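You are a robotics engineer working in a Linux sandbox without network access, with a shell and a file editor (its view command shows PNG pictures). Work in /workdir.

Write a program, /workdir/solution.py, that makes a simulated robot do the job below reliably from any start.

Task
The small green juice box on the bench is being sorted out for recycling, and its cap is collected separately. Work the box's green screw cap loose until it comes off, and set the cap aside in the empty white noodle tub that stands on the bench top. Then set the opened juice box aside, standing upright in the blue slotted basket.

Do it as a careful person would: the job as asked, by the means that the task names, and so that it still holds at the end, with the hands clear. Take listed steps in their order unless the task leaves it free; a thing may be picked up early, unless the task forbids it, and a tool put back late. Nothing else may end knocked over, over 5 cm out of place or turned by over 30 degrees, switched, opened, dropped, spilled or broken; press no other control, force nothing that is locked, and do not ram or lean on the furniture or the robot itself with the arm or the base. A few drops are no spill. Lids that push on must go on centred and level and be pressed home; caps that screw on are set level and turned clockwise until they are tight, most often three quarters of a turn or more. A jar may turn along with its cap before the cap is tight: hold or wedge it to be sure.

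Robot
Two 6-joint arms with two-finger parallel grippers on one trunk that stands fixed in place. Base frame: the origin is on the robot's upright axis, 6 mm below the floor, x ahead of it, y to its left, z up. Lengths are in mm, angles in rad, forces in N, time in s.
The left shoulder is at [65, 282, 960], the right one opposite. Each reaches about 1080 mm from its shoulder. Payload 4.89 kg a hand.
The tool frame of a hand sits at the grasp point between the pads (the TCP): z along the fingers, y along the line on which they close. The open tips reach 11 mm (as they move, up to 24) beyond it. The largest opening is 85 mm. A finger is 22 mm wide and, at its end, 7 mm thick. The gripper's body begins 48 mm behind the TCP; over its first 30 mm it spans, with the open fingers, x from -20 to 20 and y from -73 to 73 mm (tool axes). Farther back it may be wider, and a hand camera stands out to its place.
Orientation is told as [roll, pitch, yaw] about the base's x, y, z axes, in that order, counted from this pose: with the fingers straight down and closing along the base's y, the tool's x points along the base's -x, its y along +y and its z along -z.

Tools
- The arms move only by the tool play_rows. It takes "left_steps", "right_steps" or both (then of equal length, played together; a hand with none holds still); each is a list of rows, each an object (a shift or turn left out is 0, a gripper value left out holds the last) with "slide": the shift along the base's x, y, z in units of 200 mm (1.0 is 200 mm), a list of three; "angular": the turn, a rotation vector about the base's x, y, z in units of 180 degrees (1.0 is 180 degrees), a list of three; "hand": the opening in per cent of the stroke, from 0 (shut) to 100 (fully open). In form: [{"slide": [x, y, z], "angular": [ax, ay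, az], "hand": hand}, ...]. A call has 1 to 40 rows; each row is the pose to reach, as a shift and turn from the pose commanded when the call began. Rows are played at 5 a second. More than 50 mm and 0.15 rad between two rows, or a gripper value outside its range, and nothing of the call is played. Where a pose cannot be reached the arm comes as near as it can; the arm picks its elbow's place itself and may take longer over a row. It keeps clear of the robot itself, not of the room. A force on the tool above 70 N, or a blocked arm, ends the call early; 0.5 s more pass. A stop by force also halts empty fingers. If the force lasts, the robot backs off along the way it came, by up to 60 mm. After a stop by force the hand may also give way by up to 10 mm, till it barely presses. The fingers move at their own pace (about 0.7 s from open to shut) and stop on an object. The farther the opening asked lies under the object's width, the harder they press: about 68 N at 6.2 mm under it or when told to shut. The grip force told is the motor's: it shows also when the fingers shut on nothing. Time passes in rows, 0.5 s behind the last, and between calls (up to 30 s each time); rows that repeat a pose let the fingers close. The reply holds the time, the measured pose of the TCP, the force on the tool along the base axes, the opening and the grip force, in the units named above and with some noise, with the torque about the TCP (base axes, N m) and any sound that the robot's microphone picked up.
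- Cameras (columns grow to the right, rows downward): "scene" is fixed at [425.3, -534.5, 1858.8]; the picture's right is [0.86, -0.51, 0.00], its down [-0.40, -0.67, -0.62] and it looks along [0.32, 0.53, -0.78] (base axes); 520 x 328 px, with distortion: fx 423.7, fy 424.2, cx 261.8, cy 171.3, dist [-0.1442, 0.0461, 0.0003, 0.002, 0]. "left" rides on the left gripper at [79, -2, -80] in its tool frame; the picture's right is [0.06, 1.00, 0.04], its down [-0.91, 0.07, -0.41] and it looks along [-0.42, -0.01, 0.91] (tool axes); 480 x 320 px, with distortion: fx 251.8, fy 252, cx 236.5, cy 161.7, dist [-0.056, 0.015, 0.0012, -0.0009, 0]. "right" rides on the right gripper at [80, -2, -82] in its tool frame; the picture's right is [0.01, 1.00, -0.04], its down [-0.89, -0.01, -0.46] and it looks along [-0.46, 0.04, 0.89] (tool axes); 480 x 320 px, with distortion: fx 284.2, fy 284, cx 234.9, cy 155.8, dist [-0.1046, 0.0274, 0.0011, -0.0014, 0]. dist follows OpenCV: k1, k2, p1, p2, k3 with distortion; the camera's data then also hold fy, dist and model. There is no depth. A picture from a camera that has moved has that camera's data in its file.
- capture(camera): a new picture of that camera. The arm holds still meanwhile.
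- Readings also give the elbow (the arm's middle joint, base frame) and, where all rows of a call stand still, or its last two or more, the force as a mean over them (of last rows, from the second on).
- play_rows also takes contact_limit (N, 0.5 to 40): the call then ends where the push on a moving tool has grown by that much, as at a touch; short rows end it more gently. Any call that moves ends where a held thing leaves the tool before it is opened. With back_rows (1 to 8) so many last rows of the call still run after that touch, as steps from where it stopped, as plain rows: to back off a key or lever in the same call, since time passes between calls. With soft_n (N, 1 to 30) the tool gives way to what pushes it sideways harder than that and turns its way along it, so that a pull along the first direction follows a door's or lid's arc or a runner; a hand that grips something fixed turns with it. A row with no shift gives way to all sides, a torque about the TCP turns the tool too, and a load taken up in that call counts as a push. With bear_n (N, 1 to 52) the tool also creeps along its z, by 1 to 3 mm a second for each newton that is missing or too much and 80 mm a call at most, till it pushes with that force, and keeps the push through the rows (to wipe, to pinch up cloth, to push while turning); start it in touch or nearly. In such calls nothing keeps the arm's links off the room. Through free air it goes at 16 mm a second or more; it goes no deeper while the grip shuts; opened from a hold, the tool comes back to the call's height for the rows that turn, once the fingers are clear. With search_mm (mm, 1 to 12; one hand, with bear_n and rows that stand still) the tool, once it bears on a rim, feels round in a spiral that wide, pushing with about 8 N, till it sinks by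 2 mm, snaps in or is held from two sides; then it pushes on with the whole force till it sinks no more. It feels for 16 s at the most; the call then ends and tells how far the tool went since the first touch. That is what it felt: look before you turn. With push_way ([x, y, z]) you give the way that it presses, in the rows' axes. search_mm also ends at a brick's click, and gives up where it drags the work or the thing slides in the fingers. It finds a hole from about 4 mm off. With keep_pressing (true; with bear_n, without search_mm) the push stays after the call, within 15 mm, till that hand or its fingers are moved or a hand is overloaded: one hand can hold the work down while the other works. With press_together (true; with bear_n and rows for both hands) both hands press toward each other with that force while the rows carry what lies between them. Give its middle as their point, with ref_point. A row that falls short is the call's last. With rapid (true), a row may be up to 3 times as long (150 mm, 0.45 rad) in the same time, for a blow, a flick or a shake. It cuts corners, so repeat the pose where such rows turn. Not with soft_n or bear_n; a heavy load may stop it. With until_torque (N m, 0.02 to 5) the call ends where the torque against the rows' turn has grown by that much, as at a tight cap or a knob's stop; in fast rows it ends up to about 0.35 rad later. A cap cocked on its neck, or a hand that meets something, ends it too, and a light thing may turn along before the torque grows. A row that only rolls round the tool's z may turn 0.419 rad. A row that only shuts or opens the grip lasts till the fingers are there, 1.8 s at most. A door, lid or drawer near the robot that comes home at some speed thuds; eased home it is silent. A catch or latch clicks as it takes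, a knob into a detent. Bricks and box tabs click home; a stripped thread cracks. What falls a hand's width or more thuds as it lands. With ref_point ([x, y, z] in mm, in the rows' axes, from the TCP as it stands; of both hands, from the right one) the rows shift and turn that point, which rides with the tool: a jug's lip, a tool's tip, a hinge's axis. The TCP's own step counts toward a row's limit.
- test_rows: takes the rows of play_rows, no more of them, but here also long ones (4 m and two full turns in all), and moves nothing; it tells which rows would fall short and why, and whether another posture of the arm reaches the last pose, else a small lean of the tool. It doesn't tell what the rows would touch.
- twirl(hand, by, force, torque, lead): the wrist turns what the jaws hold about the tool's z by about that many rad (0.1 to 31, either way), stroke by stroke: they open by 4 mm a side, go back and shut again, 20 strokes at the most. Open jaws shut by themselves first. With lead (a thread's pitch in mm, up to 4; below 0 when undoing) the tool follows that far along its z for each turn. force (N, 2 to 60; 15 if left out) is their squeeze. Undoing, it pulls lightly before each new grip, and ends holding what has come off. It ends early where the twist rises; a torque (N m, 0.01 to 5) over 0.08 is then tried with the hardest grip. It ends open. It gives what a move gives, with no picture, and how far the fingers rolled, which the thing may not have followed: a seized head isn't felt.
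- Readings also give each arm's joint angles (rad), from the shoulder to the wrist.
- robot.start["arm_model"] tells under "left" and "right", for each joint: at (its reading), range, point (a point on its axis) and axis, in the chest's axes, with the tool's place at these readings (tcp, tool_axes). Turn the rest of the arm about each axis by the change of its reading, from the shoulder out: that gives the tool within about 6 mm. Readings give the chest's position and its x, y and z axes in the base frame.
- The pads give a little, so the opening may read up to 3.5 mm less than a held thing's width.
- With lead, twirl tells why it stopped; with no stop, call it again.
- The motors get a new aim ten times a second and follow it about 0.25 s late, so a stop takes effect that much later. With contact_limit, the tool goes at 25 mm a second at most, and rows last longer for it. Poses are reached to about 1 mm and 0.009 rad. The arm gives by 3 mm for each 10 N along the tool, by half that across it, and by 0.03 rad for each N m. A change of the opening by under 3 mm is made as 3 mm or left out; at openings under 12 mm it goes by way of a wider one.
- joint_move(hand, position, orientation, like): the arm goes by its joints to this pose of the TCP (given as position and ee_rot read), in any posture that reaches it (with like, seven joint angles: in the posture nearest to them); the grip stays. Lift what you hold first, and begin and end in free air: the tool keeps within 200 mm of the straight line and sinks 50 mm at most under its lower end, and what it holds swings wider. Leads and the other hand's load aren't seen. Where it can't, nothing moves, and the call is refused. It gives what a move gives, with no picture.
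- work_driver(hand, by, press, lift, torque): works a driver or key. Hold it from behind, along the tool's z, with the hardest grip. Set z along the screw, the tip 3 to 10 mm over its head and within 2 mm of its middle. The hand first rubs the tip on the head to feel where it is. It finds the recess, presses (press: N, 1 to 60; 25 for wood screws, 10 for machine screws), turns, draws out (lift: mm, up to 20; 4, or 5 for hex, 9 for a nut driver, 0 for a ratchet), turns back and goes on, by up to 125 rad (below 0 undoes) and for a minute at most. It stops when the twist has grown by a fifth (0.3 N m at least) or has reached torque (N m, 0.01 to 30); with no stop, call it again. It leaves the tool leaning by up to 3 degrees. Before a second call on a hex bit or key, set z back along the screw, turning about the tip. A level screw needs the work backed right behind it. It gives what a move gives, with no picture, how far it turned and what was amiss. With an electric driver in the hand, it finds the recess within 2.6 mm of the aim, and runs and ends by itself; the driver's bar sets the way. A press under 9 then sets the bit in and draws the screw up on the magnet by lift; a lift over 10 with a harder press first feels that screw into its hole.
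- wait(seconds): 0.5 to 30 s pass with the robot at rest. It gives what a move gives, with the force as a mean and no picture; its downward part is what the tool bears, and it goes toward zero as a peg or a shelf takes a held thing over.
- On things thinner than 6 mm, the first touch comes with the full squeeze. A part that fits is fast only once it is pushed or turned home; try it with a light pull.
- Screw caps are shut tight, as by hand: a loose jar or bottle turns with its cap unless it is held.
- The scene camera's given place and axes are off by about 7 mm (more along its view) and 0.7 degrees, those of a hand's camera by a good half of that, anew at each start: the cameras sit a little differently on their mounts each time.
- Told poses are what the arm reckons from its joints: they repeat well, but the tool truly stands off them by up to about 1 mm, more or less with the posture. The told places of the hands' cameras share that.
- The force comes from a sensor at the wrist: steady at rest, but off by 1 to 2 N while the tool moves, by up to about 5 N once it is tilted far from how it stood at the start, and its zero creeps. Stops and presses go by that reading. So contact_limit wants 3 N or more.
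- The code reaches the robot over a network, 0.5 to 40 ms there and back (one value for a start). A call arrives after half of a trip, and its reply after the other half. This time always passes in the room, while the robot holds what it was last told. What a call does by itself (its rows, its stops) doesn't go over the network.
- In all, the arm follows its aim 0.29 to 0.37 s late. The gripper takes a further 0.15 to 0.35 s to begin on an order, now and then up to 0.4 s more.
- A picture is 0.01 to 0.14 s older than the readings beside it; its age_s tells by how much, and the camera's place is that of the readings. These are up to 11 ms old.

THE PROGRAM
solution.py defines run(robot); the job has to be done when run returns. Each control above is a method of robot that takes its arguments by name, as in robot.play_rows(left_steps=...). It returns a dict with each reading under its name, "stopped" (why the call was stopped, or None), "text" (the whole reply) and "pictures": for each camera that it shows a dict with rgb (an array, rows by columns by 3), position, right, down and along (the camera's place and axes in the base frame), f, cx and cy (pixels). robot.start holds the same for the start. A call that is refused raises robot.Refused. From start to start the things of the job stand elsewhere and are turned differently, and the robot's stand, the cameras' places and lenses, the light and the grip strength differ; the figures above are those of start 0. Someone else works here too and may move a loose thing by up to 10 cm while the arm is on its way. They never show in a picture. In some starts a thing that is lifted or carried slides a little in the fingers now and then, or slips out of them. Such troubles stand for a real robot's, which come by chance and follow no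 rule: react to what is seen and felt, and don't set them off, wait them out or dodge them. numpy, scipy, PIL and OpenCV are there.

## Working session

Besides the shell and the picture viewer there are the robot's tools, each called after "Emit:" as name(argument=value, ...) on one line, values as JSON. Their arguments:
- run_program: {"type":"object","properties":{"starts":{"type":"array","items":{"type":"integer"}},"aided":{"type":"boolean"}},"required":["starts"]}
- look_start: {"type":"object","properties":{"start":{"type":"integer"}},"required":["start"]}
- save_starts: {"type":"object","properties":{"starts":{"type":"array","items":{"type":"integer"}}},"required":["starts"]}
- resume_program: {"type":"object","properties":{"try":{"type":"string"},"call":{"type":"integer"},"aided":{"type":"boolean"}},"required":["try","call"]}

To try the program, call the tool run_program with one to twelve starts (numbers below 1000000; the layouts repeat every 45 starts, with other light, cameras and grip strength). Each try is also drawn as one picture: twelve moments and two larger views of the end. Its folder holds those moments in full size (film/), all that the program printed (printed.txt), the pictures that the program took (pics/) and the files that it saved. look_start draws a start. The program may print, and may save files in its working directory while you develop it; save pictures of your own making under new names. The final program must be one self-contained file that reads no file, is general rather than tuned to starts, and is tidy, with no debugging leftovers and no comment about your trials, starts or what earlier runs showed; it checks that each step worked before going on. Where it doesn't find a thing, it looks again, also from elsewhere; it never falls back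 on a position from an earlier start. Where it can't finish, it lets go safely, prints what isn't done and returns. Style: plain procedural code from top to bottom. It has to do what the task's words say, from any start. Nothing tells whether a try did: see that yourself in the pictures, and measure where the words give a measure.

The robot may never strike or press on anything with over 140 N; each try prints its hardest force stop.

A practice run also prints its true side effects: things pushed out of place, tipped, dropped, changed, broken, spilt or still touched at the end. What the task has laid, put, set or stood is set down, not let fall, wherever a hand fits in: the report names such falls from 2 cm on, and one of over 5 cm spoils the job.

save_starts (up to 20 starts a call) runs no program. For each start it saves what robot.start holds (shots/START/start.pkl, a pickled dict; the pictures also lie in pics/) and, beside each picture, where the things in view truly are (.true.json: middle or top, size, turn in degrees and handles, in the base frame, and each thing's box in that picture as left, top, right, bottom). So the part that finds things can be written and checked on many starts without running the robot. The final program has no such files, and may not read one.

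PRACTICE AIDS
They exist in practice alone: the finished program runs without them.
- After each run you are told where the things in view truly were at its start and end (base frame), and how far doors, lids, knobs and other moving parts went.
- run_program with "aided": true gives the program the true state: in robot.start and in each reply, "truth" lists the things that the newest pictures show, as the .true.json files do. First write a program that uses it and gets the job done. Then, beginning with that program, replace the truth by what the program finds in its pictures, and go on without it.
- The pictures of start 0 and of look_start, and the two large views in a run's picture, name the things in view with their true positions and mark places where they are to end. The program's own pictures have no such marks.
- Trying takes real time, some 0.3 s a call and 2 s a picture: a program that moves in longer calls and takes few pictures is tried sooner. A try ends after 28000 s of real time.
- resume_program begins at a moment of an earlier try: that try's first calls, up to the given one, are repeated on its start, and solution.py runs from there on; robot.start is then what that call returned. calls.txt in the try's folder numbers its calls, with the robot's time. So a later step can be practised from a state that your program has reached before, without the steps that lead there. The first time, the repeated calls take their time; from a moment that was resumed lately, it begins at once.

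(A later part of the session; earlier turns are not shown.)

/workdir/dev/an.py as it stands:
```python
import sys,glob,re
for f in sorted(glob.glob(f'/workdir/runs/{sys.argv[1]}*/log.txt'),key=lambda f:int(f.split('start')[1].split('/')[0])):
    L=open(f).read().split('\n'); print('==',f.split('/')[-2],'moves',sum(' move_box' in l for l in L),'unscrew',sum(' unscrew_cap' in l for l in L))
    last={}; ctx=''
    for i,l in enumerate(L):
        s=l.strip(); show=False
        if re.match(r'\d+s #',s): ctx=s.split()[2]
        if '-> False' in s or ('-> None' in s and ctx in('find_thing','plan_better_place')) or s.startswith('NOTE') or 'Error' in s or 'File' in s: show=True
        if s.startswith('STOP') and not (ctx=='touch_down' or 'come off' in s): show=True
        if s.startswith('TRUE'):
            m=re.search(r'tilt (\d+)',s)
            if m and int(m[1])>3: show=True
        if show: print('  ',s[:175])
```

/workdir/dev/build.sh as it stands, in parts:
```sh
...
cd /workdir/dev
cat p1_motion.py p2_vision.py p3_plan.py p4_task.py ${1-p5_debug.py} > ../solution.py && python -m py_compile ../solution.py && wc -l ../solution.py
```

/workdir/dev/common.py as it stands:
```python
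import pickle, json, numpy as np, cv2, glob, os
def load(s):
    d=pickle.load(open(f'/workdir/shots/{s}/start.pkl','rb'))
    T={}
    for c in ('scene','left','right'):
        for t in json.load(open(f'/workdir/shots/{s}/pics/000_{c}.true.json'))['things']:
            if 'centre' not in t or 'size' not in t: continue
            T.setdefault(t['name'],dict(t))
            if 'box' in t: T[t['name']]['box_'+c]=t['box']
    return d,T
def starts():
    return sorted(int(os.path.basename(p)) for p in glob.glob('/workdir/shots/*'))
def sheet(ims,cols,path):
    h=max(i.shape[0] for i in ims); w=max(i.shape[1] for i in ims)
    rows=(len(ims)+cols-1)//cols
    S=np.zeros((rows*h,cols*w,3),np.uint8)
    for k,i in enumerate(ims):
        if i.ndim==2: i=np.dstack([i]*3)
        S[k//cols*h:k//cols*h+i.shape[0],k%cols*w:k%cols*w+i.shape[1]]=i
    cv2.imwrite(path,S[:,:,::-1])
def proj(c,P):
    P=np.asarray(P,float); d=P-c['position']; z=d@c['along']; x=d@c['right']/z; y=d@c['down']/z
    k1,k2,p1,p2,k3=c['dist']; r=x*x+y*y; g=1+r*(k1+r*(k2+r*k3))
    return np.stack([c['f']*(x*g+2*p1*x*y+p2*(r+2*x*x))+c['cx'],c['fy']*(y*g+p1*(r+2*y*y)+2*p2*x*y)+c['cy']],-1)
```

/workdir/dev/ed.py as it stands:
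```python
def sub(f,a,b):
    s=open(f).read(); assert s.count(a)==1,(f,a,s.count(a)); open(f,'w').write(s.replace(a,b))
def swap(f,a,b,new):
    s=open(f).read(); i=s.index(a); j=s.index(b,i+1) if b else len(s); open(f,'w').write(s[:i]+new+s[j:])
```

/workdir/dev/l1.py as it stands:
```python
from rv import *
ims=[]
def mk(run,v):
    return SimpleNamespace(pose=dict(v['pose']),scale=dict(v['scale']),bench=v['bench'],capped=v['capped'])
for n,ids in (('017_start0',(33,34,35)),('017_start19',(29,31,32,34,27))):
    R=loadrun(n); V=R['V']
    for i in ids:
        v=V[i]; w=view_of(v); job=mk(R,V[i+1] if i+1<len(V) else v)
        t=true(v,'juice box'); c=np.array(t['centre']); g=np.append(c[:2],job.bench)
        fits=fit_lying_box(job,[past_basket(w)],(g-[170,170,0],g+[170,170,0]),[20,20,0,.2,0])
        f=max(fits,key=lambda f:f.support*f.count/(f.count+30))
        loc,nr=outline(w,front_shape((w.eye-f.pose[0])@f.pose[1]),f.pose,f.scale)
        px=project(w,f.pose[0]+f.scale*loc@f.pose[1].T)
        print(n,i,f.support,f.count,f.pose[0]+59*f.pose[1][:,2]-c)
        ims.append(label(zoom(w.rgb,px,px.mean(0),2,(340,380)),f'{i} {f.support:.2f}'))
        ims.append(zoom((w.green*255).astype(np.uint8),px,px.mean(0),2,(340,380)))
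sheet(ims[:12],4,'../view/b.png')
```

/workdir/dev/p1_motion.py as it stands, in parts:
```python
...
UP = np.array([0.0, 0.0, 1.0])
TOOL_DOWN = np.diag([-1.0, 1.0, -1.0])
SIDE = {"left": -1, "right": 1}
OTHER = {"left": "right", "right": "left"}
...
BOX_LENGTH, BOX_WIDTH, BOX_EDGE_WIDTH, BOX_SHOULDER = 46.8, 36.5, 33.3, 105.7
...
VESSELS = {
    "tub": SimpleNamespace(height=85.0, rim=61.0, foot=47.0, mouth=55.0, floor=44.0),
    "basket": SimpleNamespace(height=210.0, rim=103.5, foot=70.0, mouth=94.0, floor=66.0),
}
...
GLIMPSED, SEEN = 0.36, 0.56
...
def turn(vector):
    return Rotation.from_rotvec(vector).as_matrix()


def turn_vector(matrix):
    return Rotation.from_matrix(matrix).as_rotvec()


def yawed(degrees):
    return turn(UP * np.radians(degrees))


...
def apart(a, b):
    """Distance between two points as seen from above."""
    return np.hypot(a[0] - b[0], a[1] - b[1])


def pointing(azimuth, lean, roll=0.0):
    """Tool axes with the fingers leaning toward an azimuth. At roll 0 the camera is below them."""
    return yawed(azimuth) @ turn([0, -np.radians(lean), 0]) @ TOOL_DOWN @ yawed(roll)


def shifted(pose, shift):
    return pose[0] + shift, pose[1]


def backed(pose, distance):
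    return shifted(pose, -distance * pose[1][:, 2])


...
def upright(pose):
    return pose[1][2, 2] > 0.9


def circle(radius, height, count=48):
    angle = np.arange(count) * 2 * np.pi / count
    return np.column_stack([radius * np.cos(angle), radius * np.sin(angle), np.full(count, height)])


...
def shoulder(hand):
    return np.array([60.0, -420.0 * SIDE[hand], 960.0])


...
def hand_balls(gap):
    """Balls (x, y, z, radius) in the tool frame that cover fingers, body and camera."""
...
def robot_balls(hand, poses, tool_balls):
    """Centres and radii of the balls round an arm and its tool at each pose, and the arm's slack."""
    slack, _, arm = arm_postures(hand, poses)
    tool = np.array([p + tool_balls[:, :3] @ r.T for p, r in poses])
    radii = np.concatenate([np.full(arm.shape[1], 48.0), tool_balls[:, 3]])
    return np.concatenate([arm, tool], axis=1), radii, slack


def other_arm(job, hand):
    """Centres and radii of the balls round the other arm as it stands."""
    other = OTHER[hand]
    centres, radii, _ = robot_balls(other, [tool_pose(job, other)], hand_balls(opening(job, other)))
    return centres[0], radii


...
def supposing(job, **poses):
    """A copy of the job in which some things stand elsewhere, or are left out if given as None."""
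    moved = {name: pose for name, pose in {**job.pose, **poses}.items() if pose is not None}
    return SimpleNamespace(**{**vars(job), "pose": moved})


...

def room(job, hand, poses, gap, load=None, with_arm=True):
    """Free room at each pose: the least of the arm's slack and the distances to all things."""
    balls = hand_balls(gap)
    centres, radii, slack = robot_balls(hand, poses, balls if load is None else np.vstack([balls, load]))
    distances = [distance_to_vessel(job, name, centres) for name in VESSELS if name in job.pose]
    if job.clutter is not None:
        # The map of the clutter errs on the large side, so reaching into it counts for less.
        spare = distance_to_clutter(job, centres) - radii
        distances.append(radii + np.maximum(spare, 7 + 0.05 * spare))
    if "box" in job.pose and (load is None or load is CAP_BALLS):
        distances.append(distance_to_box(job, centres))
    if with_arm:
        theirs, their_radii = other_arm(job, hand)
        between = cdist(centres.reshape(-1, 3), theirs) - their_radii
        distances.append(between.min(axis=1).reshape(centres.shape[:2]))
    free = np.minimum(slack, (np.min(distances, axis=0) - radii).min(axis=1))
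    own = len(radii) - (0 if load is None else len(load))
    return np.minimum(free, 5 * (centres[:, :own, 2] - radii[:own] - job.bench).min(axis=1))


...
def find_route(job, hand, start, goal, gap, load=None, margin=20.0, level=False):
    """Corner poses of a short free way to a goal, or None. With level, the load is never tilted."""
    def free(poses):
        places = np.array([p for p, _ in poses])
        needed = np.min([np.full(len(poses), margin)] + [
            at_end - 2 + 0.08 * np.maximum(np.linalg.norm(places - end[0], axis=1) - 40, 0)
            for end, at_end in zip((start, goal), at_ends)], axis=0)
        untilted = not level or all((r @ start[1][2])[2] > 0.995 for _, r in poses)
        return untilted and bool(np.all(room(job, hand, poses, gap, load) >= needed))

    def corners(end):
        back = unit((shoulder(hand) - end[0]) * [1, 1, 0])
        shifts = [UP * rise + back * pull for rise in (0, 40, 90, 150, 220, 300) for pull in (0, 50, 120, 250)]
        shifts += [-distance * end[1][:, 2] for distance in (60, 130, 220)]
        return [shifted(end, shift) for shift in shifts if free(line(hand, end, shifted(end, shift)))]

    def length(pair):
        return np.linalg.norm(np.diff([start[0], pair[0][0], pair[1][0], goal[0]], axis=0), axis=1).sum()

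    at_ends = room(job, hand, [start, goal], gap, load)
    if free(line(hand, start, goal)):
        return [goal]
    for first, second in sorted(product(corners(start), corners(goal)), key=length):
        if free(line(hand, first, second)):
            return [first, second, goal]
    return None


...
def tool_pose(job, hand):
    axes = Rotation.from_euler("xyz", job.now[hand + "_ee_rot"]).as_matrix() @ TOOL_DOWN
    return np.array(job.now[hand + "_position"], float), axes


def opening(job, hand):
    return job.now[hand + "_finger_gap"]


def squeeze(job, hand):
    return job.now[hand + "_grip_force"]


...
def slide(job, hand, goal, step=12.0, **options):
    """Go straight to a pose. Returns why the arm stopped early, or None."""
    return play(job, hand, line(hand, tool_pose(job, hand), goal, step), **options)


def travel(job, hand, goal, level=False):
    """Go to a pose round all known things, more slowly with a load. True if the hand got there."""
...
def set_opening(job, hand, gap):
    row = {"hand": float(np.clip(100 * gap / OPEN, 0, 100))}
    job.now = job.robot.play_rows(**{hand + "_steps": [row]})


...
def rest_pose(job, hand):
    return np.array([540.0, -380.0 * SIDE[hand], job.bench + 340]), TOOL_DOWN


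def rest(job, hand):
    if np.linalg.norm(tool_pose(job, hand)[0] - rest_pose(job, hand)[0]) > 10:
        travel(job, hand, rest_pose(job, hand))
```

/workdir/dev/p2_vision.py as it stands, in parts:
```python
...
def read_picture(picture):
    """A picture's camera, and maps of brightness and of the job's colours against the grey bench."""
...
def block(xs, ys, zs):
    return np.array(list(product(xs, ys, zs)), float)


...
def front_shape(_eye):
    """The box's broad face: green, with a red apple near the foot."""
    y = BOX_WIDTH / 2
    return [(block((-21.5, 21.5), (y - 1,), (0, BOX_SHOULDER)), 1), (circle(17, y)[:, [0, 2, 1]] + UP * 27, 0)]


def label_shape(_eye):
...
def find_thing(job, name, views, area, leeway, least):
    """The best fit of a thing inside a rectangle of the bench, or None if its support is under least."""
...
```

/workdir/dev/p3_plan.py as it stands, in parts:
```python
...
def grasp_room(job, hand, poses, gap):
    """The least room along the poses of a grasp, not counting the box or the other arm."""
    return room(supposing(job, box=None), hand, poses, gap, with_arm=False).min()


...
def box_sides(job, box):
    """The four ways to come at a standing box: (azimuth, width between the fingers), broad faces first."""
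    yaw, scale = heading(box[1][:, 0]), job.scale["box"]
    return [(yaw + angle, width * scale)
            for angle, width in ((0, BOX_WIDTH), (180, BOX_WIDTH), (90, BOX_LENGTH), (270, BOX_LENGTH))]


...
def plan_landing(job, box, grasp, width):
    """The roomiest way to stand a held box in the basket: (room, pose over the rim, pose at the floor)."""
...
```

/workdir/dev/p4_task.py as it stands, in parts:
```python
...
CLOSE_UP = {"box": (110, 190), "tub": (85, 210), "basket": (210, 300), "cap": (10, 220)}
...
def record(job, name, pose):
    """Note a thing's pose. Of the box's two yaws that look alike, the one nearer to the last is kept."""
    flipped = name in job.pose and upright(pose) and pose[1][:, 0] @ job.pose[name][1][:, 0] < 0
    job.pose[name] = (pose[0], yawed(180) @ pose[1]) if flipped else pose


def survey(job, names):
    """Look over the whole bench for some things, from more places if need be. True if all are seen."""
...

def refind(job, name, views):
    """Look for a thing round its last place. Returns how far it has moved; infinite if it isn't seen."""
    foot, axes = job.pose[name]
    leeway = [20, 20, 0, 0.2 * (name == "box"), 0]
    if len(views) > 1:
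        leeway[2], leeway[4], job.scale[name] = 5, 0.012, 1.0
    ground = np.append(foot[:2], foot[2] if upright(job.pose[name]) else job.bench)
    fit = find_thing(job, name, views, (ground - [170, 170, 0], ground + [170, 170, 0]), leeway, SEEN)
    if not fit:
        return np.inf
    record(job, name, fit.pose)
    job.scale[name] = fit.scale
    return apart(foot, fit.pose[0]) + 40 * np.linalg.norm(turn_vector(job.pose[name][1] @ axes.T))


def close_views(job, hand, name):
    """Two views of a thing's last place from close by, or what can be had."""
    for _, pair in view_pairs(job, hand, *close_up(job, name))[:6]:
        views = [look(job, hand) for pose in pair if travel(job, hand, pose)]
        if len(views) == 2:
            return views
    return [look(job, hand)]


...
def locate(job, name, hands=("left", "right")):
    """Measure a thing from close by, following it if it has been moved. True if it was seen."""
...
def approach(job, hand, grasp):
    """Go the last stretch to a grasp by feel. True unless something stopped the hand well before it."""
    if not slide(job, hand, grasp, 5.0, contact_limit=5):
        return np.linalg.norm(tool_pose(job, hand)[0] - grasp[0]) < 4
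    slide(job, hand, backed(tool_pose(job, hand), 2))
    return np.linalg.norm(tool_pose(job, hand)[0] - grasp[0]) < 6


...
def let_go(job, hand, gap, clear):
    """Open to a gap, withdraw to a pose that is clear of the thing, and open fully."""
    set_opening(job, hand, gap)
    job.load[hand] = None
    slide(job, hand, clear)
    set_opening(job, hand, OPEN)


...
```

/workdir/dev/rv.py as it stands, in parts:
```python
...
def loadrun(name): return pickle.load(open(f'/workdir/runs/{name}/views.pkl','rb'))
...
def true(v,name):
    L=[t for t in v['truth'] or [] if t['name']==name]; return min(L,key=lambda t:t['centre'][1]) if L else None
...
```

View /workdir/view/b.png

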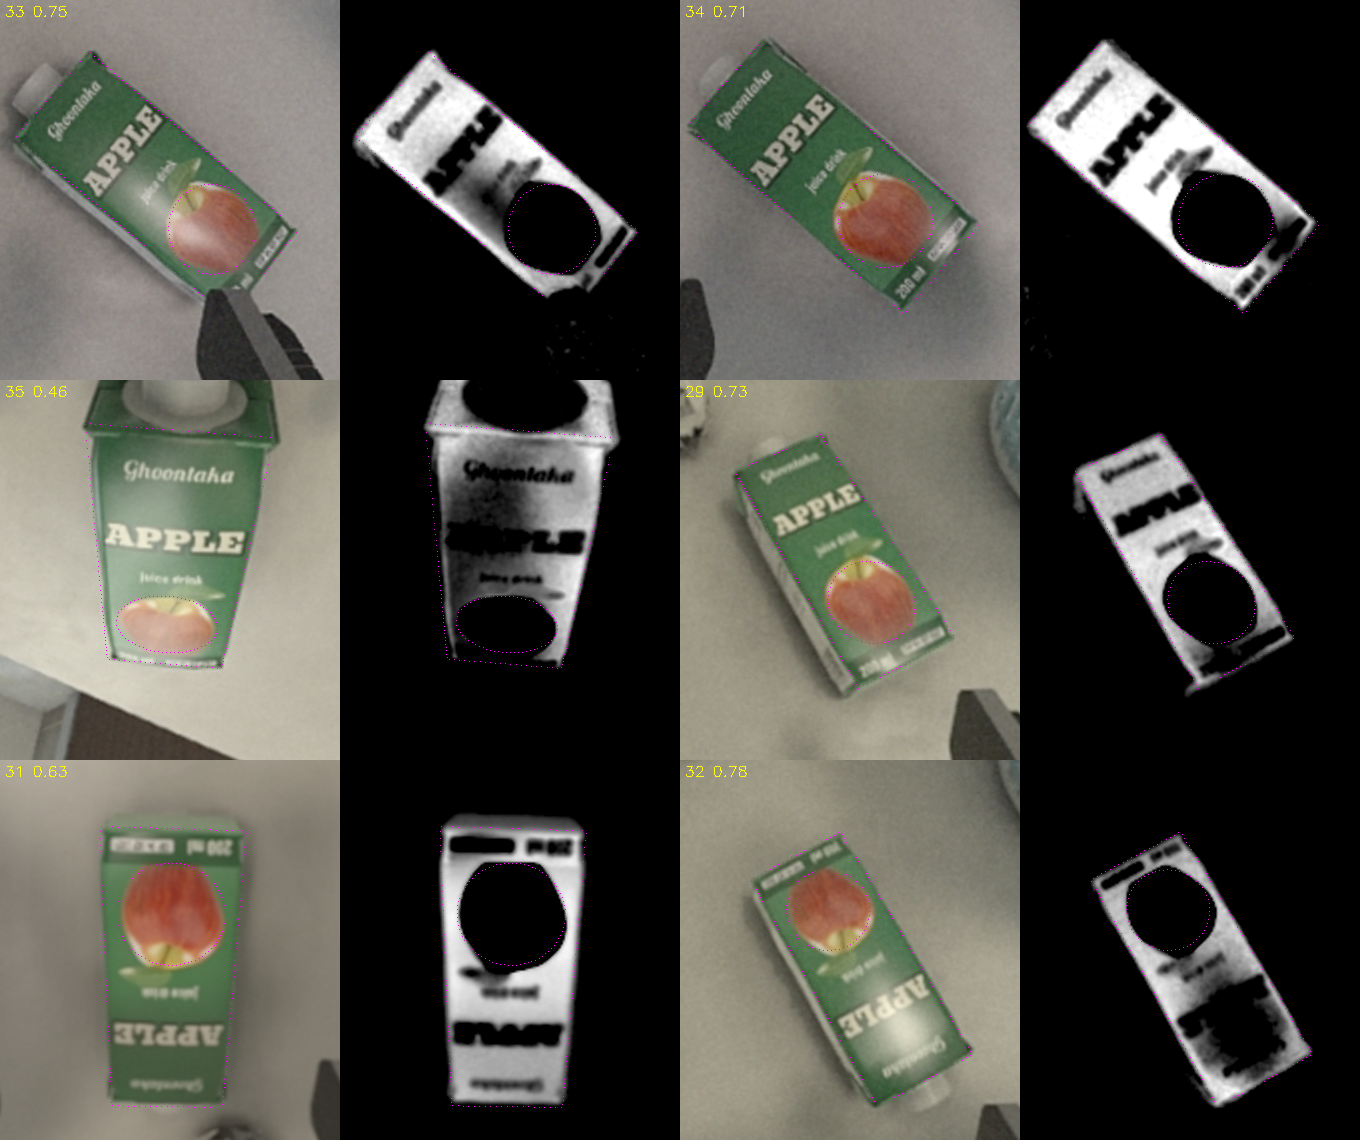

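```bash
cd /workdir/dev && cat > c2.py <<'EOF'
from ed import *
f='p2_vision.py'
sub(f,'''    y = BOX_WIDTH / 2
    return [(block((-21.5, 21.5), (y - 1,), (0, BOX_SHOULDER)), 1), (circle(17, y)[:, [0, 2, 1]] + UP * 27, 0)]
''','''    y = BOX_WIDTH / 2
    ends = [(block((-23, 23), (-y, y - 1), (z,)), None) for z in (0, BOX_SHOULDER)]
    return ends + [(block((-21.5, 21.5), (y - 1,), (0, BOX_SHOULDER)), 1), (circle(17, y)[:, [0, 2, 1]] + UP * 27, 0)]
''')
f='p4_task.py'
swap(f,'def refind(','def close_views(','''def refind(job, name, views):
    """Look for a thing round its last place. Returns how far it has moved; infinite if it isn't seen.

    A pair of views measures its height and size anew. A single view that agrees may be less clear.
    """
    (foot, axes), single = job.pose[name], len(views) == 1
    leeway = [20, 20, 0, 0.2 * (name == "box"), 0]
    if not single:
        leeway[2], leeway[4], job.scale[name] = 5, 0.012, 1.0
    ground = np.append(foot[:2], foot[2] if upright(job.pose[name]) else job.bench)
    area = ground - [170, 170, 0], ground + [170, 170, 0]
    fit = find_thing(job, name, views, area, leeway, GLIMPSED if single else SEEN)
    if not fit or (fit.support < SEEN and apart(foot, fit.pose[0]) > 10):
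        return np.inf
    record(job, name, fit.pose)
    job.scale[name] = fit.scale
    return apart(foot, fit.pose[0]) + 40 * np.linalg.norm(turn_vector(job.pose[name][1] @ axes.T))


''')
f='p1_motion.py'
sub(f,'''def other_arm(job, hand):
    """Centres and radii of the balls round the other arm as it stands."""
    other = OTHER[hand]
    centres, radii, _ = robot_balls(other, [tool_pose(job, other)], hand_balls(opening(job, other)))
''','''def other_arm(job, hand, resting=False):
    """Centres and radii of the balls round the other arm, as it stands or at rest."""
    other = OTHER[hand]
    pose = rest_pose(job, other) if resting else tool_pose(job, other)
    centres, radii, _ = robot_balls(other, [pose], hand_balls(opening(job, other)))
''')
sub(f,'''def room(job, hand, poses, gap, load=None, with_arm=True):
    """Free room at each pose: the least of the arm's slack and the distances to all things."""''','''def room(job, hand, poses, gap, load=None, other_resting=True):
    """Free room at each pose: the least of the arm's slack and the distances to all things."""''')
sub(f,'''    if with_arm:
        theirs, their_radii = other_arm(job, hand)
        between = cdist(centres.reshape(-1, 3), theirs) - their_radii
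        distances.append(between.min(axis=1).reshape(centres.shape[:2]))
''','''    theirs, their_radii = other_arm(job, hand, other_resting)
    between = cdist(centres.reshape(-1, 3), theirs) - their_radii
    distances.append(between.min(axis=1).reshape(centres.shape[:2]))
''')
sub(f,'room(job, hand, poses, gap, load) >= needed','room(job, hand, poses, gap, load, other_resting=False) >= needed')
sub(f,'at_ends = room(job, hand, [start, goal], gap, load)','at_ends = room(job, hand, [start, goal], gap, load, other_resting=False)')
s=open('p3_plan.py').read(); open('p3_plan.py','w').write(s.replace(', with_arm=False',''))
EOF
python c2.py && grep -n with_arm p*.py; python l1.py; ./build.sh
```

```text
017_start0 33 0.7500409363387163 202 [-0.31  0.7   0.05]
017_start0 34 0.7129479719839651 218 [-0.37 -0.42  0.15]
017_start0 35 0.43660411443770325 172 [2.48 1.29 0.15]
017_start19 29 0.7327245641896798 186 [ 3.14 -1.09 -0.93]
017_start19 31 0.6831010028540346 202 [-0.59  1.93 -0.8 ]
017_start19 32 0.7767989172159604 206 [ 2.95 -0.99 -0.8 ]
017_start19 34 0.5736397310287201 166 [-2.67  1.38 -0.9 ]
017_start19 27 0.7953627918431296 128 [ 2.78  1.26 -1.05]
1433 ../solution.py
```

Emit:
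run_program(starts=[0,19,25,26,27,28,29,30,31,32,33,34], aided=true)

```text
start 0: the program ran to its end; ended at 227 s after 122 calls; force stops 0; side effects: none; picture: runs/018_start0/film.png
truly, at the start (base frame, mm): juice box middle [828.0, 204.0, 825.0], turned -68.0 degrees; noodle tub middle [746.0, 314.0, 809.0], turned -121.0 degrees; lid middle [828.0, 204.0, 882.0], turned -68.0 degrees; waste basket middle [937.0, -97.0, 871.0], turned 5.0 degrees; paper ball middle [1036.0, -189.0, 787.0], turned 9.0 degrees
truly, at the end (base frame, mm): juice box middle [957.0, -86.0, 829.0], turned -65.0 degrees; noodle tub middle [746.0, 314.0, 809.0], turned -121.0 degrees; lid middle [746.0, 315.0, 775.0], turned -54.0 degrees

start 19: the program ran to its end; ended at 212 s after 102 calls; force stops 0; side effects: none; picture: runs/018_start19/film.png
truly, at the start (base frame, mm): juice box middle [697.0, 213.0, 818.0], turned 39.0 degrees; noodle tub middle [855.0, 479.0, 802.0], turned -90.0 degrees; blue waste basket top [865.0, -110.0, 763.0], turned -16.0 degrees; lid middle [697.0, 213.0, 875.0], turned 39.0 degrees; waste basket middle [865.0, -110.0, 864.0], turned -16.0 degrees
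truly, at the end (base frame, mm): juice box middle [885.0, -100.0, 822.0], turned 25.0 degrees; noodle tub middle [855.0, 480.0, 802.0], turned -90.0 degrees

start 25: the program ran to its end; ended at 243 s after 125 calls; force stops 0; side effects: none; picture: runs/018_start25/film.png
truly, at the start (base frame, mm): juice box middle [810.0, 287.0, 815.0], turned -167.0 degrees; noodle tub middle [770.0, 428.0, 798.0], turned -36.0 degrees; blue waste basket top [910.0, -85.0, 759.0], turned 18.0 degrees; lid middle [810.0, 287.0, 872.0], turned -167.0 degrees; waste basket middle [910.0, -85.0, 861.0], turned 18.0 degrees
truly, at the end (base frame, mm): juice box middle [929.0, -74.0, 819.0], turned -153.0 degrees; noodle tub middle [770.0, 428.0, 798.0], turned -36.0 degrees; lid middle [772.0, 428.0, 765.0], turned -86.0 degrees

start 26: the program ran to its end; ended at 68 s after 24 calls; force stops 0; side effects: none; picture: runs/018_start26/film.png
truly, at the start (base frame, mm): juice box middle [825.0, 0.0, 828.0], turned -11.0 degrees; noodle tub middle [860.0, 231.0, 811.0], turned -124.0 degrees; blue waste basket top [972.0, -11.0, 772.0], turned 3.0 degrees; lid middle [825.0, 0.0, 885.0], turned -11.0 degrees
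truly, at the end (base frame, mm): juice box middle [825.0, 0.0, 828.0], turned -11.0 degrees; noodle tub middle [860.0, 231.0, 811.0], turned -124.0 degrees; blue waste basket top [972.0, -11.0, 772.0], turned 3.0 degrees
Not done: unscrewing the cap, laying the cap in the tub, standing the box in the basket

start 27: the program ran to its end; ended at 210 s after 101 calls; force stops 0; side effects: none; picture: runs/018_start27/film.png
truly, at the start (base frame, mm): juice box middle [820.0, 70.0, 819.0], turned 75.0 degrees; noodle tub middle [815.0, 210.0, 803.0], turned 108.0 degrees; blue waste basket top [910.0, -134.0, 764.0], turned 4.0 degrees; lid middle [820.0, 70.0, 876.0], turned 75.0 degrees; green basket's bag middle [1095.0, 433.0, 899.0]; waste basket middle [910.0, -134.0, 865.0], turned 4.0 degrees; green basket's bag drawstring middle [1103.0, 437.0, 902.0]; waste basket middle [1096.0, 431.0, 865.0], turned -6.0 degrees
truly, at the end (base frame, mm): juice box middle [930.0, -128.0, 823.0], turned 23.0 degrees; noodle tub middle [815.0, 210.0, 803.0], turned 108.0 degrees

start 28: the program ran to its end; ended at 181 s after 85 calls; force stops 0; side effects: none; picture: runs/018_start28/film.png
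truly, at the start (base frame, mm): juice box middle [857.0, 106.0, 814.0], turned -28.0 degrees; noodle tub middle [758.0, 296.0, 798.0], turned -80.0 degrees; lid middle [857.0, 106.0, 871.0], turned -28.0 degrees
truly, at the end (base frame, mm): juice box middle [926.0, -164.0, 818.0], turned -68.0 degrees; noodle tub middle [758.0, 296.0, 798.0], turned -80.0 degrees; lid middle [759.0, 296.0, 765.0], turned -21.0 degrees

start 29: the program ran to its end; ended at 223 s after 106 calls; force stops 0; side effects: none; picture: runs/018_start29/film.png
truly, at the start (base frame, mm): juice box middle [790.0, -93.0, 826.0], turned 82.0 degrees; noodle tub middle [823.0, 425.0, 809.0], turned -88.0 degrees; blue waste basket top [927.0, -146.0, 770.0], turned -1.0 degrees; lid middle [790.0, -93.0, 883.0], turned 82.0 degrees; waste basket middle [927.0, -146.0, 872.0], turned -1.0 degrees
truly, at the end (base frame, mm): juice box middle [948.0, -138.0, 830.0], turned 23.0 degrees; noodle tub middle [823.0, 425.0, 809.0], turned -88.0 degrees; lid middle [824.0, 427.0, 776.0], turned 116.0 degrees

start 30: the program ran to its end; ended at 291 s after 155 calls; force stops 0; side effects: none; picture: runs/018_start30/film.png
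truly, at the start (base frame, mm): juice box middle [912.0, 140.0, 822.0], turned -36.0 degrees; noodle tub middle [804.0, 255.0, 806.0], turned -10.0 degrees
truly, at the end (base frame, mm): juice box middle [980.0, -111.0, 826.0], turned -2.0 degrees; noodle tub middle [804.0, 255.0, 806.0], turned -10.0 degrees; lid middle [804.0, 257.0, 773.0], turned -33.0 degrees

start 31: the program ran to its end; ended at 68 s after 24 calls; force stops 0; side effects: none; picture: runs/018_start31/film.png
truly, at the start (base frame, mm): juice box middle [747.0, 130.0, 824.0], turned -58.0 degrees; noodle tub middle [788.0, 298.0, 808.0], turned 170.0 degrees; lid middle [747.0, 130.0, 881.0], turned -58.0 degrees
truly, at the end (base frame, mm): juice box middle [747.0, 130.0, 824.0], turned -58.0 degrees; noodle tub middle [788.0, 298.0, 808.0], turned 170.0 degrees; lid middle [747.0, 130.0, 881.0], turned -58.0 degrees
Not done: unscrewing the cap, laying the cap in the tub, standing the box in the basket

start 32: the program ran to its end; ended at 182 s after 85 calls; force stops 0; side effects: none; picture: runs/018_start32/film.png
truly, at the start (base frame, mm): juice box middle [756.0, 43.0, 810.0], turned 81.0 degrees; noodle tub middle [832.0, 326.0, 794.0], turned -127.0 degrees; blue waste basket top [930.0, -135.0, 755.0], turned -5.0 degrees; lid middle [756.0, 43.0, 867.0], turned 81.0 degrees; waste basket middle [930.0, -135.0, 856.0], turned -5.0 degrees; paper ball middle [1013.0, -300.0, 769.0], turned -69.0 degrees
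truly, at the end (base frame, mm): juice box middle [950.0, -125.0, 814.0], turned 23.0 degrees; noodle tub middle [833.0, 326.0, 794.0], turned -127.0 degrees; lid middle [834.0, 327.0, 760.0], turned 97.0 degrees

start 33: the program ran to its end; ended at 209 s after 104 calls; force stops 0; side effects: none; picture: runs/018_start33/film.png
truly, at the start (base frame, mm): juice box middle [729.0, 216.0, 815.0], turned -55.0 degrees; noodle tub middle [763.0, 429.0, 799.0], turned -46.0 degrees; lid middle [729.0, 216.0, 872.0], turned -55.0 degrees
truly, at the end (base frame, mm): juice box middle [959.0, -31.0, 819.0], turned -63.0 degrees; noodle tub middle [763.0, 429.0, 799.0], turned -46.0 degrees; lid middle [763.0, 429.0, 766.0], turned -20.0 degrees

start 34: the program ran to its end; ended at 211 s after 104 calls; force stops 0; side effects: none; picture: runs/018_start34/film.png
truly, at the start (base frame, mm): juice box middle [732.0, -155.0, 811.0], turned -160.0 degrees; noodle tub middle [898.0, 394.0, 795.0], turned -101.0 degrees; lid middle [732.0, -155.0, 868.0], turned -160.0 degrees; waste basket middle [895.0, -164.0, 858.0], turned 6.0 degrees
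truly, at the end (base frame, mm): juice box middle [917.0, -172.0, 815.0], turned -109.0 degrees; noodle tub middle [898.0, 394.0, 795.0], turned -101.0 degrees
```

```bash
cd /workdir/dev && python an.py 018 | cut -c1-170 | head -50; grep -h "TRUE\|find_thing" ../runs/018_start31/log.txt | cut -c1-170
```

```text
== 018_start0 moves 2 unscrew 1
   STOP #31 play_rows stopped in row 3 (left hand): the held thing left the tool; the commanded pose is now the measured one
== 018_start19 moves 1 unscrew 1
   TRUE v15 lid [850.0, 482.0, 907.0] z[900.0, 915.0] yaw -54.0 tilt 6
== 018_start25 moves 1 unscrew 1
   179s #85 carry_to_basket 36.7 -> False
== 018_start26 moves 0 unscrew 0
   30s #19 open_box  -> False
   30s #19 make_workable  -> False
   34s #23 plan_better_place  -> None
== 018_start27 moves 1 unscrew 1
== 018_start28 moves 0 unscrew 1
== 018_start29 moves 1 unscrew 1
== 018_start30 moves 1 unscrew 1
   50s #31 travel left <[855.8 125.3 915.2] az-6 ln10 x172> -> False | at [855.4 125.6 915. ] gap 24.0 sq 0.1 F [0.9, -0.2, 0.0]
   STOP #32 play_rows stopped in row 3 (left hand): the held thing left the tool; the commanded pose is now the measured one
   179s #88 carry_to_basket 46.7 -> False
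   213s #111 carry_to_basket 46.6 -> False
   216s #115 travel right <[ 829.6   44.4 1095.2] az59 ln27 x60> -> False | at [788.3  19.4 980.6] gap 39.2 sq 0.0 F [0.1, -0.3, -1.3]
   STOP #116 play_rows stopped in row 6 (right hand): the held thing left the tool; the commanded pose is now the measured one
== 018_start31 moves 0 unscrew 0
   29s #19 open_box  -> False
   29s #19 make_workable  -> False
   32s #23 plan_better_place  -> None
== 018_start32 moves 0 unscrew 1
== 018_start33 moves 1 unscrew 1
== 018_start34 moves 1 unscrew 1
   TRUE v15 lid [886.0, 394.0, 902.0] z[893.0, 910.0] yaw 121.0 tilt 10
  TRUE v0 juice box [747.0, 130.0, 824.0] z[765.0, 883.0] yaw -58.0 tilt 0
  TRUE v0 noodle tub [788.0, 298.0, 808.0] z[765.0, 850.0] yaw 170.0 tilt 0
  TRUE v0 lid [747.0, 130.0, 881.0] z[875.0, 886.0] yaw -58.0 tilt 0
  TRUE v1 waste basket [985.0, 35.0, 870.0] z[765.0, 975.0] yaw 0.0 tilt 0
  18s #13 find_thing  -> fit<[986.6  35.6 770.4] az0 ln0 x-0> s0.988 sup0.70 n541 basket[v0,v1,v2,v3,v4,v5] all [(0.7, 541), (0.19, 456)]
  18s #13 find_thing  -> fit<[790.6 299.9 765.3] az0 ln0 x-0> s1.007 sup0.70 n520 tub[v0,v1,v2,v3,v4,v5] all [(0.7, 520), (0.63, 71), (0.55, 190)]
  18s #13 find_thing  -> fit<[749.7 130.3 768.6] az0 ln0 x-59> s0.986 sup0.70 n308 box[v0,v1,v2,v3,v4,v5] all [(0.7, 308), (0.39, 395), (0.15, 314), (0.14, 288)]
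  29s #19 find_thing  -> fit<[789.3 298.6 767.2] az0 ln0 x0> s0.998 sup0.84 n300 tub[v6,v7] all [(0.84, 300), (0.28, 265), (0.2, 61)]
      32s #23 find_thing  -> fit<[749.1 129.3 767.1] az0 ln0 x-57> s0.993 sup0.85 n395 box[v8,v9] all [(0.85, 395), (0.45, 392)]
```

```bash
cd /workdir/dev && cat > e7.py <<'EOF'


def rim_grasps(job):
    size, scale, centre = VESSELS["basket"], job.scale["basket"], job.pose["basket"][0]
    out=[]
    for hand, angle, lean, roll in product(SIDE, range(90, 271, 10), range(-40, 41, 10), (90, 270)):
        axes = yawed(angle + 180) @ turn([0, -0.13, 0]) @ turn([np.radians(lean), 0, 0]) @ TOOL_DOWN @ yawed(roll)
        out.append((hand, (centre + scale * yawed(angle) @ [97, 0, size.height - 4], axes), angle, lean))
    return out

def run(robot):
    job = SimpleNamespace(robot=robot, now=robot.start, bench=760.0, edge=None, clutter=None, pose={}, mount={},
                          scale=dict.fromkeys(CLOSE_UP, 1.0), load=dict.fromkeys(SIDE), capped=True)
    for hand in SIDE:
        (place, axes), camera = tool_pose(job, hand), robot.start["pictures"][hand]
        job.mount[hand] = (camera["position"] - place) @ axes, camera["along"] @ axes
    survey(job, ["basket", "tub"]+["box"]); locate(job,"basket",("right",))
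    shift=yawed(195)[:,0]*70
    opts=[]
    for hand,g,angle,lean in rim_grasps(job):
        fr=room(supposing(job,basket=None),hand,[g,backed(g,50),shifted(g,shift)],36).min()
        if fr>8: opts.append((abs(angle-195)+abs(lean),hand,g,angle,lean,fr))
    _,hand,g,angle,lean,fr=min(opts,key=lambda o:o[0])
    print(hand,angle,lean,round(fr))
    def tell(s):
        r=robot.capture(camera=hand)
        t=[t for t in r['truth'] if t['name']=='waste basket' and t['centre'][1]<200]
        print(s,tool_pose(job,hand)[0].round(),opening(job,hand),squeeze(job,hand),job.now[hand+'_wrist_force'],job.now[hand+'_moment'],[(x['centre'],x['yaw'],x['tilt']) for x in t])
    rest(job,OTHER[hand]); travel(job,hand,backed(g,50)); set_opening(job,hand,36); tell('before')
    print(approach(job,hand,g))
    for gap in (16,12,8,4,0):
        set_opening(job,hand,gap); tell(gap)
        if squeeze(job,hand)>15: break
    g=tool_pose(job,hand)
    for k in (.3,.6,1,.6,.3,0):
        print(slide(job,hand,shifted(g,shift*k+UP*1),4.0,contact_limit=12)); tell(k)
    let_go(job,hand,36,backed(g,50)); tell('end')
EOF
cat p1_motion.py p2_vision.py p3_plan.py p4_task.py e7.py p5_debug.py > ../solution.py
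```

```text
(no output)
```

Emit:
run_program(starts=[31,3], aided=true)

```text
start 31: the program ran to its end; ended at 77 s after 47 calls; force stops 0; side effects: none; picture: runs/019_start31/film.png
truly, at the start (base frame, mm): juice box middle [747.0, 130.0, 824.0], turned -58.0 degrees; noodle tub middle [788.0, 298.0, 808.0], turned 170.0 degrees; lid middle [747.0, 130.0, 881.0], turned -58.0 degrees
truly, at the end (base frame, mm): juice box middle [747.0, 130.0, 824.0], turned -58.0 degrees; noodle tub middle [788.0, 298.0, 808.0], turned 170.0 degrees; waste basket middle [984.0, 32.0, 870.0], turned -1.0 degrees; lid middle [747.0, 130.0, 881.0], turned -58.0 degrees; paper ball middle [1076.0, -75.0, 785.0], turned 28.0 degrees; paper ball middle [965.0, 301.0, 787.0], turned -22.0 degrees; orange peel middle [1193.0, -4.0, 771.0], turned 97.0 degrees; paper ball middle [1203.0, 172.0, 789.0], turned 28.0 degrees
left 190 -10 14
before [ 882.   28. 1021.] 35.9 0.1 [-0.2, 0.9, -0.2] [-0.13, -0.05, -0.03] [([985.0, 35.0, 870.0], 0.0, 0)]
True
16 [890.  20. 972.] 15.9 0.1 [-0.4, 0.4, 0.0] [-0.06, -0.07, -0.01] [([985.0, 35.0, 870.0], 0.0, 0)]
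12 [891.  20. 972.] 11.9 0.2 [-0.2, 0.3, -0.5] [-0.04, -0.09, 0.01] [([985.0, 33.0, 870.0], -1.0, 0)]
8 [890.  20. 972.] 11.6 32.6 [-0.8, -0.4, -0.1] [0.06, -0.32, 0.05] [([984.0, 32.0, 870.0], -2.0, 0)]
None
0.3 [870.  14. 974.] 11.6 32.4 [-1.4, 0.2, 0.5] [0.03, -0.29, 0.05] [([963.0, 26.0, 871.0], -2.0, 1)]
None
0.6 [850.   9. 974.] 11.6 32.4 [0.1, 1.2, -0.4] [-0.1, -0.2, 0.02] [([943.0, 21.0, 871.0], -2.0, 1)]
None
1 [823.   2. 972.] 11.6 32.6 [1.1, 0.2, 0.3] [0.03, -0.25, -0.01] [([917.0, 14.0, 870.0], -2.0, 0)]
None
0.6 [850.   9. 974.] 11.6 32.6 [0.2, 0.4, 0.3] [-0.09, -0.14, -0.03] [([943.0, 21.0, 871.0], -2.0, 1)]
None
0.3 [870.  14. 974.] 11.6 32.3 [-1.3, -0.5, 1.1] [0.16, -0.35, 0.04] [([963.0, 26.0, 871.0], -2.0, 1)]
None
0 [891.  20. 973.] 11.6 32.7 [-0.5, -0.4, 0.9] [0.1, -0.25, 0.01] [([984.0, 33.0, 871.0], -1.0, 0)]
end [ 882.   27. 1021.] 85.3 0.0 [-0.4, 0.3, -0.5] [-0.04, -0.07, 0.01] [([984.0, 32.0, 870.0], -1.0, 0)]

start 3: the program ran to its end; ended at 64 s after 46 calls; force stops 0; side effects: none; picture: runs/019_start3/film.png
truly, at the start (base frame, mm): juice box middle [714.0, 206.0, 817.0], turned -117.0 degrees; noodle tub middle [740.0, 397.0, 800.0], turned -4.0 degrees; lid middle [714.0, 206.0, 874.0], turned -117.0 degrees; waste basket middle [957.0, -54.0, 863.0], turned 3.0 degrees
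truly, at the end (base frame, mm): juice box middle [714.0, 206.0, 817.0], turned -117.0 degrees; noodle tub middle [740.0, 397.0, 800.0], turned -4.0 degrees; blue waste basket top [958.0, -59.0, 761.0], turned 0.0 degrees; waste basket middle [958.0, -59.0, 863.0], turned 0.0 degrees; paper ball middle [1070.0, -86.0, 776.0], turned -43.0 degrees; lid middle [714.0, 206.0, 874.0], turned -117.0 degrees; paper ball middle [955.0, 160.0, 780.0], turned -91.0 degrees; orange peel middle [1161.0, -133.0, 764.0], turned 111.0 degrees; orange peel middle [1116.0, 180.0, 764.0], turned 50.0 degrees
right 190 0 35
before [ 858.  -71. 1015.] 36.3 0.0 [0.2, -1.3, -0.2] [0.19, 0.04, 0.04] [([957.0, -54.0, 863.0], 3.0, 0)]
True
16 [864. -70. 965.] 15.5 0.1 [0.3, -1.1, -0.3] [0.15, 0.05, 0.03] [([958.0, -54.0, 863.0], 3.0, 0)]
12 [864. -70. 965.] 12.5 2.9 [0.5, -1.3, -0.3] [0.19, 0.07, 0.05] [([959.0, -59.0, 863.0], 0.0, 0)]
8 [864. -70. 965.] 11.9 19.6 [0.8, -0.5, 0.7] [0.0, -0.1, 0.03] [([959.0, -59.0, 863.0], 0.0, 0)]
None
0.3 [844. -75. 966.] 11.9 19.3 [0.3, -0.9, 0.2] [0.14, -0.18, 0.06] [([938.0, -64.0, 863.0], 0.0, 1)]
None
0.6 [823. -81. 966.] 11.9 19.8 [-0.1, -0.9, 0.4] [0.16, -0.16, 0.05] [([918.0, -70.0, 863.0], 0.0, 0)]
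None
1 [797. -87. 966.] 11.9 19.3 [0.0, -1.2, -0.9] [0.19, -0.15, 0.03] [([891.0, -77.0, 863.0], 0.0, 0)]
None
0.6 [823. -81. 966.] 11.9 19.4 [-1.1, -0.9, 1.1] [-0.02, -0.18, 0.0] [([917.0, -70.0, 864.0], -1.0, 1)]
None
0.3 [844. -75. 966.] 11.9 19.3 [0.2, -0.4, -0.2] [0.06, -0.02, 0.05] [([938.0, -65.0, 864.0], -1.0, 1)]
None
0 [864. -70. 966.] 11.9 19.2 [-0.4, -0.5, -0.4] [0.04, -0.18, 0.04] [([958.0, -59.0, 864.0], -1.0, 1)]
end [ 857.  -71. 1015.] 85.1 0.1 [0.1, -0.9, 0.1] [0.11, 0.03, 0.03] [([958.0, -59.0, 863.0], 0.0, 0)]
```

```bash
cd /workdir/dev && cat >> rv.py <<'EOF'
def job_of(run,i=-1):
    R=loadrun(run); v=R['V'][i]; c=R['clutter']
    job=SimpleNamespace(robot=None,now={},bench=v['bench'],edge=R['edge'],clutter=c and SimpleNamespace(origin=c['origin'],cell=c['cell'],distance=c['distance'].astype(float)),
        pose=dict(v['pose']),mount=R['mount'],scale=dict(v['scale']),load=dict.fromkeys(SIDE),capped=v.get('capped',True),basket_shift=np.zeros(3))
    for h in SIDE: job.now.update({h+'_position':rest_pose(job,h)[0],h+'_ee_rot':[0,0,0],h+'_finger_gap':85})
    return job,R['V']
EOF
cat > b1.py <<'EOF'
from rv import *
job,V=job_of('018_start31')
box=(np.array([830,120,job.bench]),yawed(10))
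for bench in (752,770):
  job.bench=bench; job.clutter=None; box=(np.array([830,120,job.bench]),yawed(10)); job.pose['box']=box; job.pose['tub']=(np.array([800,500,bench]),np.eye(3))
  for d in (800,850,900,940,960,970,980,990,1000,1010):
    job.pose['basket']=(np.append((shoulder('right')+d*yawed(24)[:,0])[:2],bench),np.eye(3)); job.scale['basket']=.99
    out=[]
    for (az,w) in box_sides(job,box)[0::2]:
      b=(box[0],yawed(10 if w<40 else -80))
      for lean in (12,17,22,27):
        g=b[0]+UP*(BOX_SHOULDER-14),pointing(10,lean,180); g=shifted(g,-2*yawed(10)[:,0])
        out.append(round(plan_landing(job,b,g,w)[0]))
    print(bench,d,out)
# basket seen from the pinch's standoff
for n in ('019_start31','019_start3'):
    R=loadrun(n); V=R['V']; job,_=job_of(n,7)
    for i in (8,len(V)-1):
        w=read_picture(V[i]); g=job.pose['basket'][0]
        f=find_thing(job,'basket',[w],(g-[170,170,0],g+[170,170,0]),[20,20,0,0,0],.1); print(n,i,f and (f.pose[0]-true(V[i],'waste basket')['centre'],f.support,f.count))
EOF
python b1.py; python rv.py 019_start31:8 019_start3:8 018_start33:25
```

```text
752 800 [12, 11, 15, 7, 12, 11, 15, 7]
752 850 [12, 11, 15, 7, 12, 11, 15, 7]
752 900 [12, 11, 15, 7, 12, 11, 15, 7]
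752 940 [5, 9, 13, 7, 5, 9, 13, 7]
752 960 [-13, 1, 9, 7, -13, 1, 9, 7]
752 970 [-23, -2, 5, 5, -23, -2, 5, 5]
752 980 [-32, -11, 0, 5, -32, -11, 0, 5]
752 990 [-41, -21, -7, 0, -41, -21, -7, 0]
752 1000 [-51, -30, -10, -4, -51, -30, -10, -4]
752 1010 [-60, -39, -19, -9, -60, -39, -19, -9]
770 800 [12, 11, 15, 7, 12, 11, 15, 7]
770 850 [12, 11, 15, 7, 12, 11, 15, 7]
770 900 [12, 11, 15, 7, 12, 11, 15, 7]
770 940 [-3, 9, 13, 7, -3, 9, 13, 7]
770 960 [-21, 0, 7, 5, -21, 0, 7, 5]
770 970 [-30, -9, 0, 5, -30, -9, 0, 5]
770 980 [-39, -19, -5, 3, -39, -19, -5, 3]
770 990 [-49, -28, -8, -1, -49, -28, -8, -1]
770 1000 [-58, -37, -17, -9, -58, -37, -17, -9]
770 1010 [-67, -46, -26, -13, -67, -46, -26, -13]
019_start31 8 (array([  7.26,  -7.73, -99.17]), np.float64(0.3902531138244676), 116)
019_start31 18 (array([  7.39,  -6.59, -99.17]), np.float64(0.3825450669487921), 118)
019_start3 8 (array([  -3.1 ,    1.98, -102.96]), np.float64(0.5282004154870044), 74)
019_start3 18 (array([  33.49,   42.96, -102.96]), np.float64(0.15782981720836425), 57)
```

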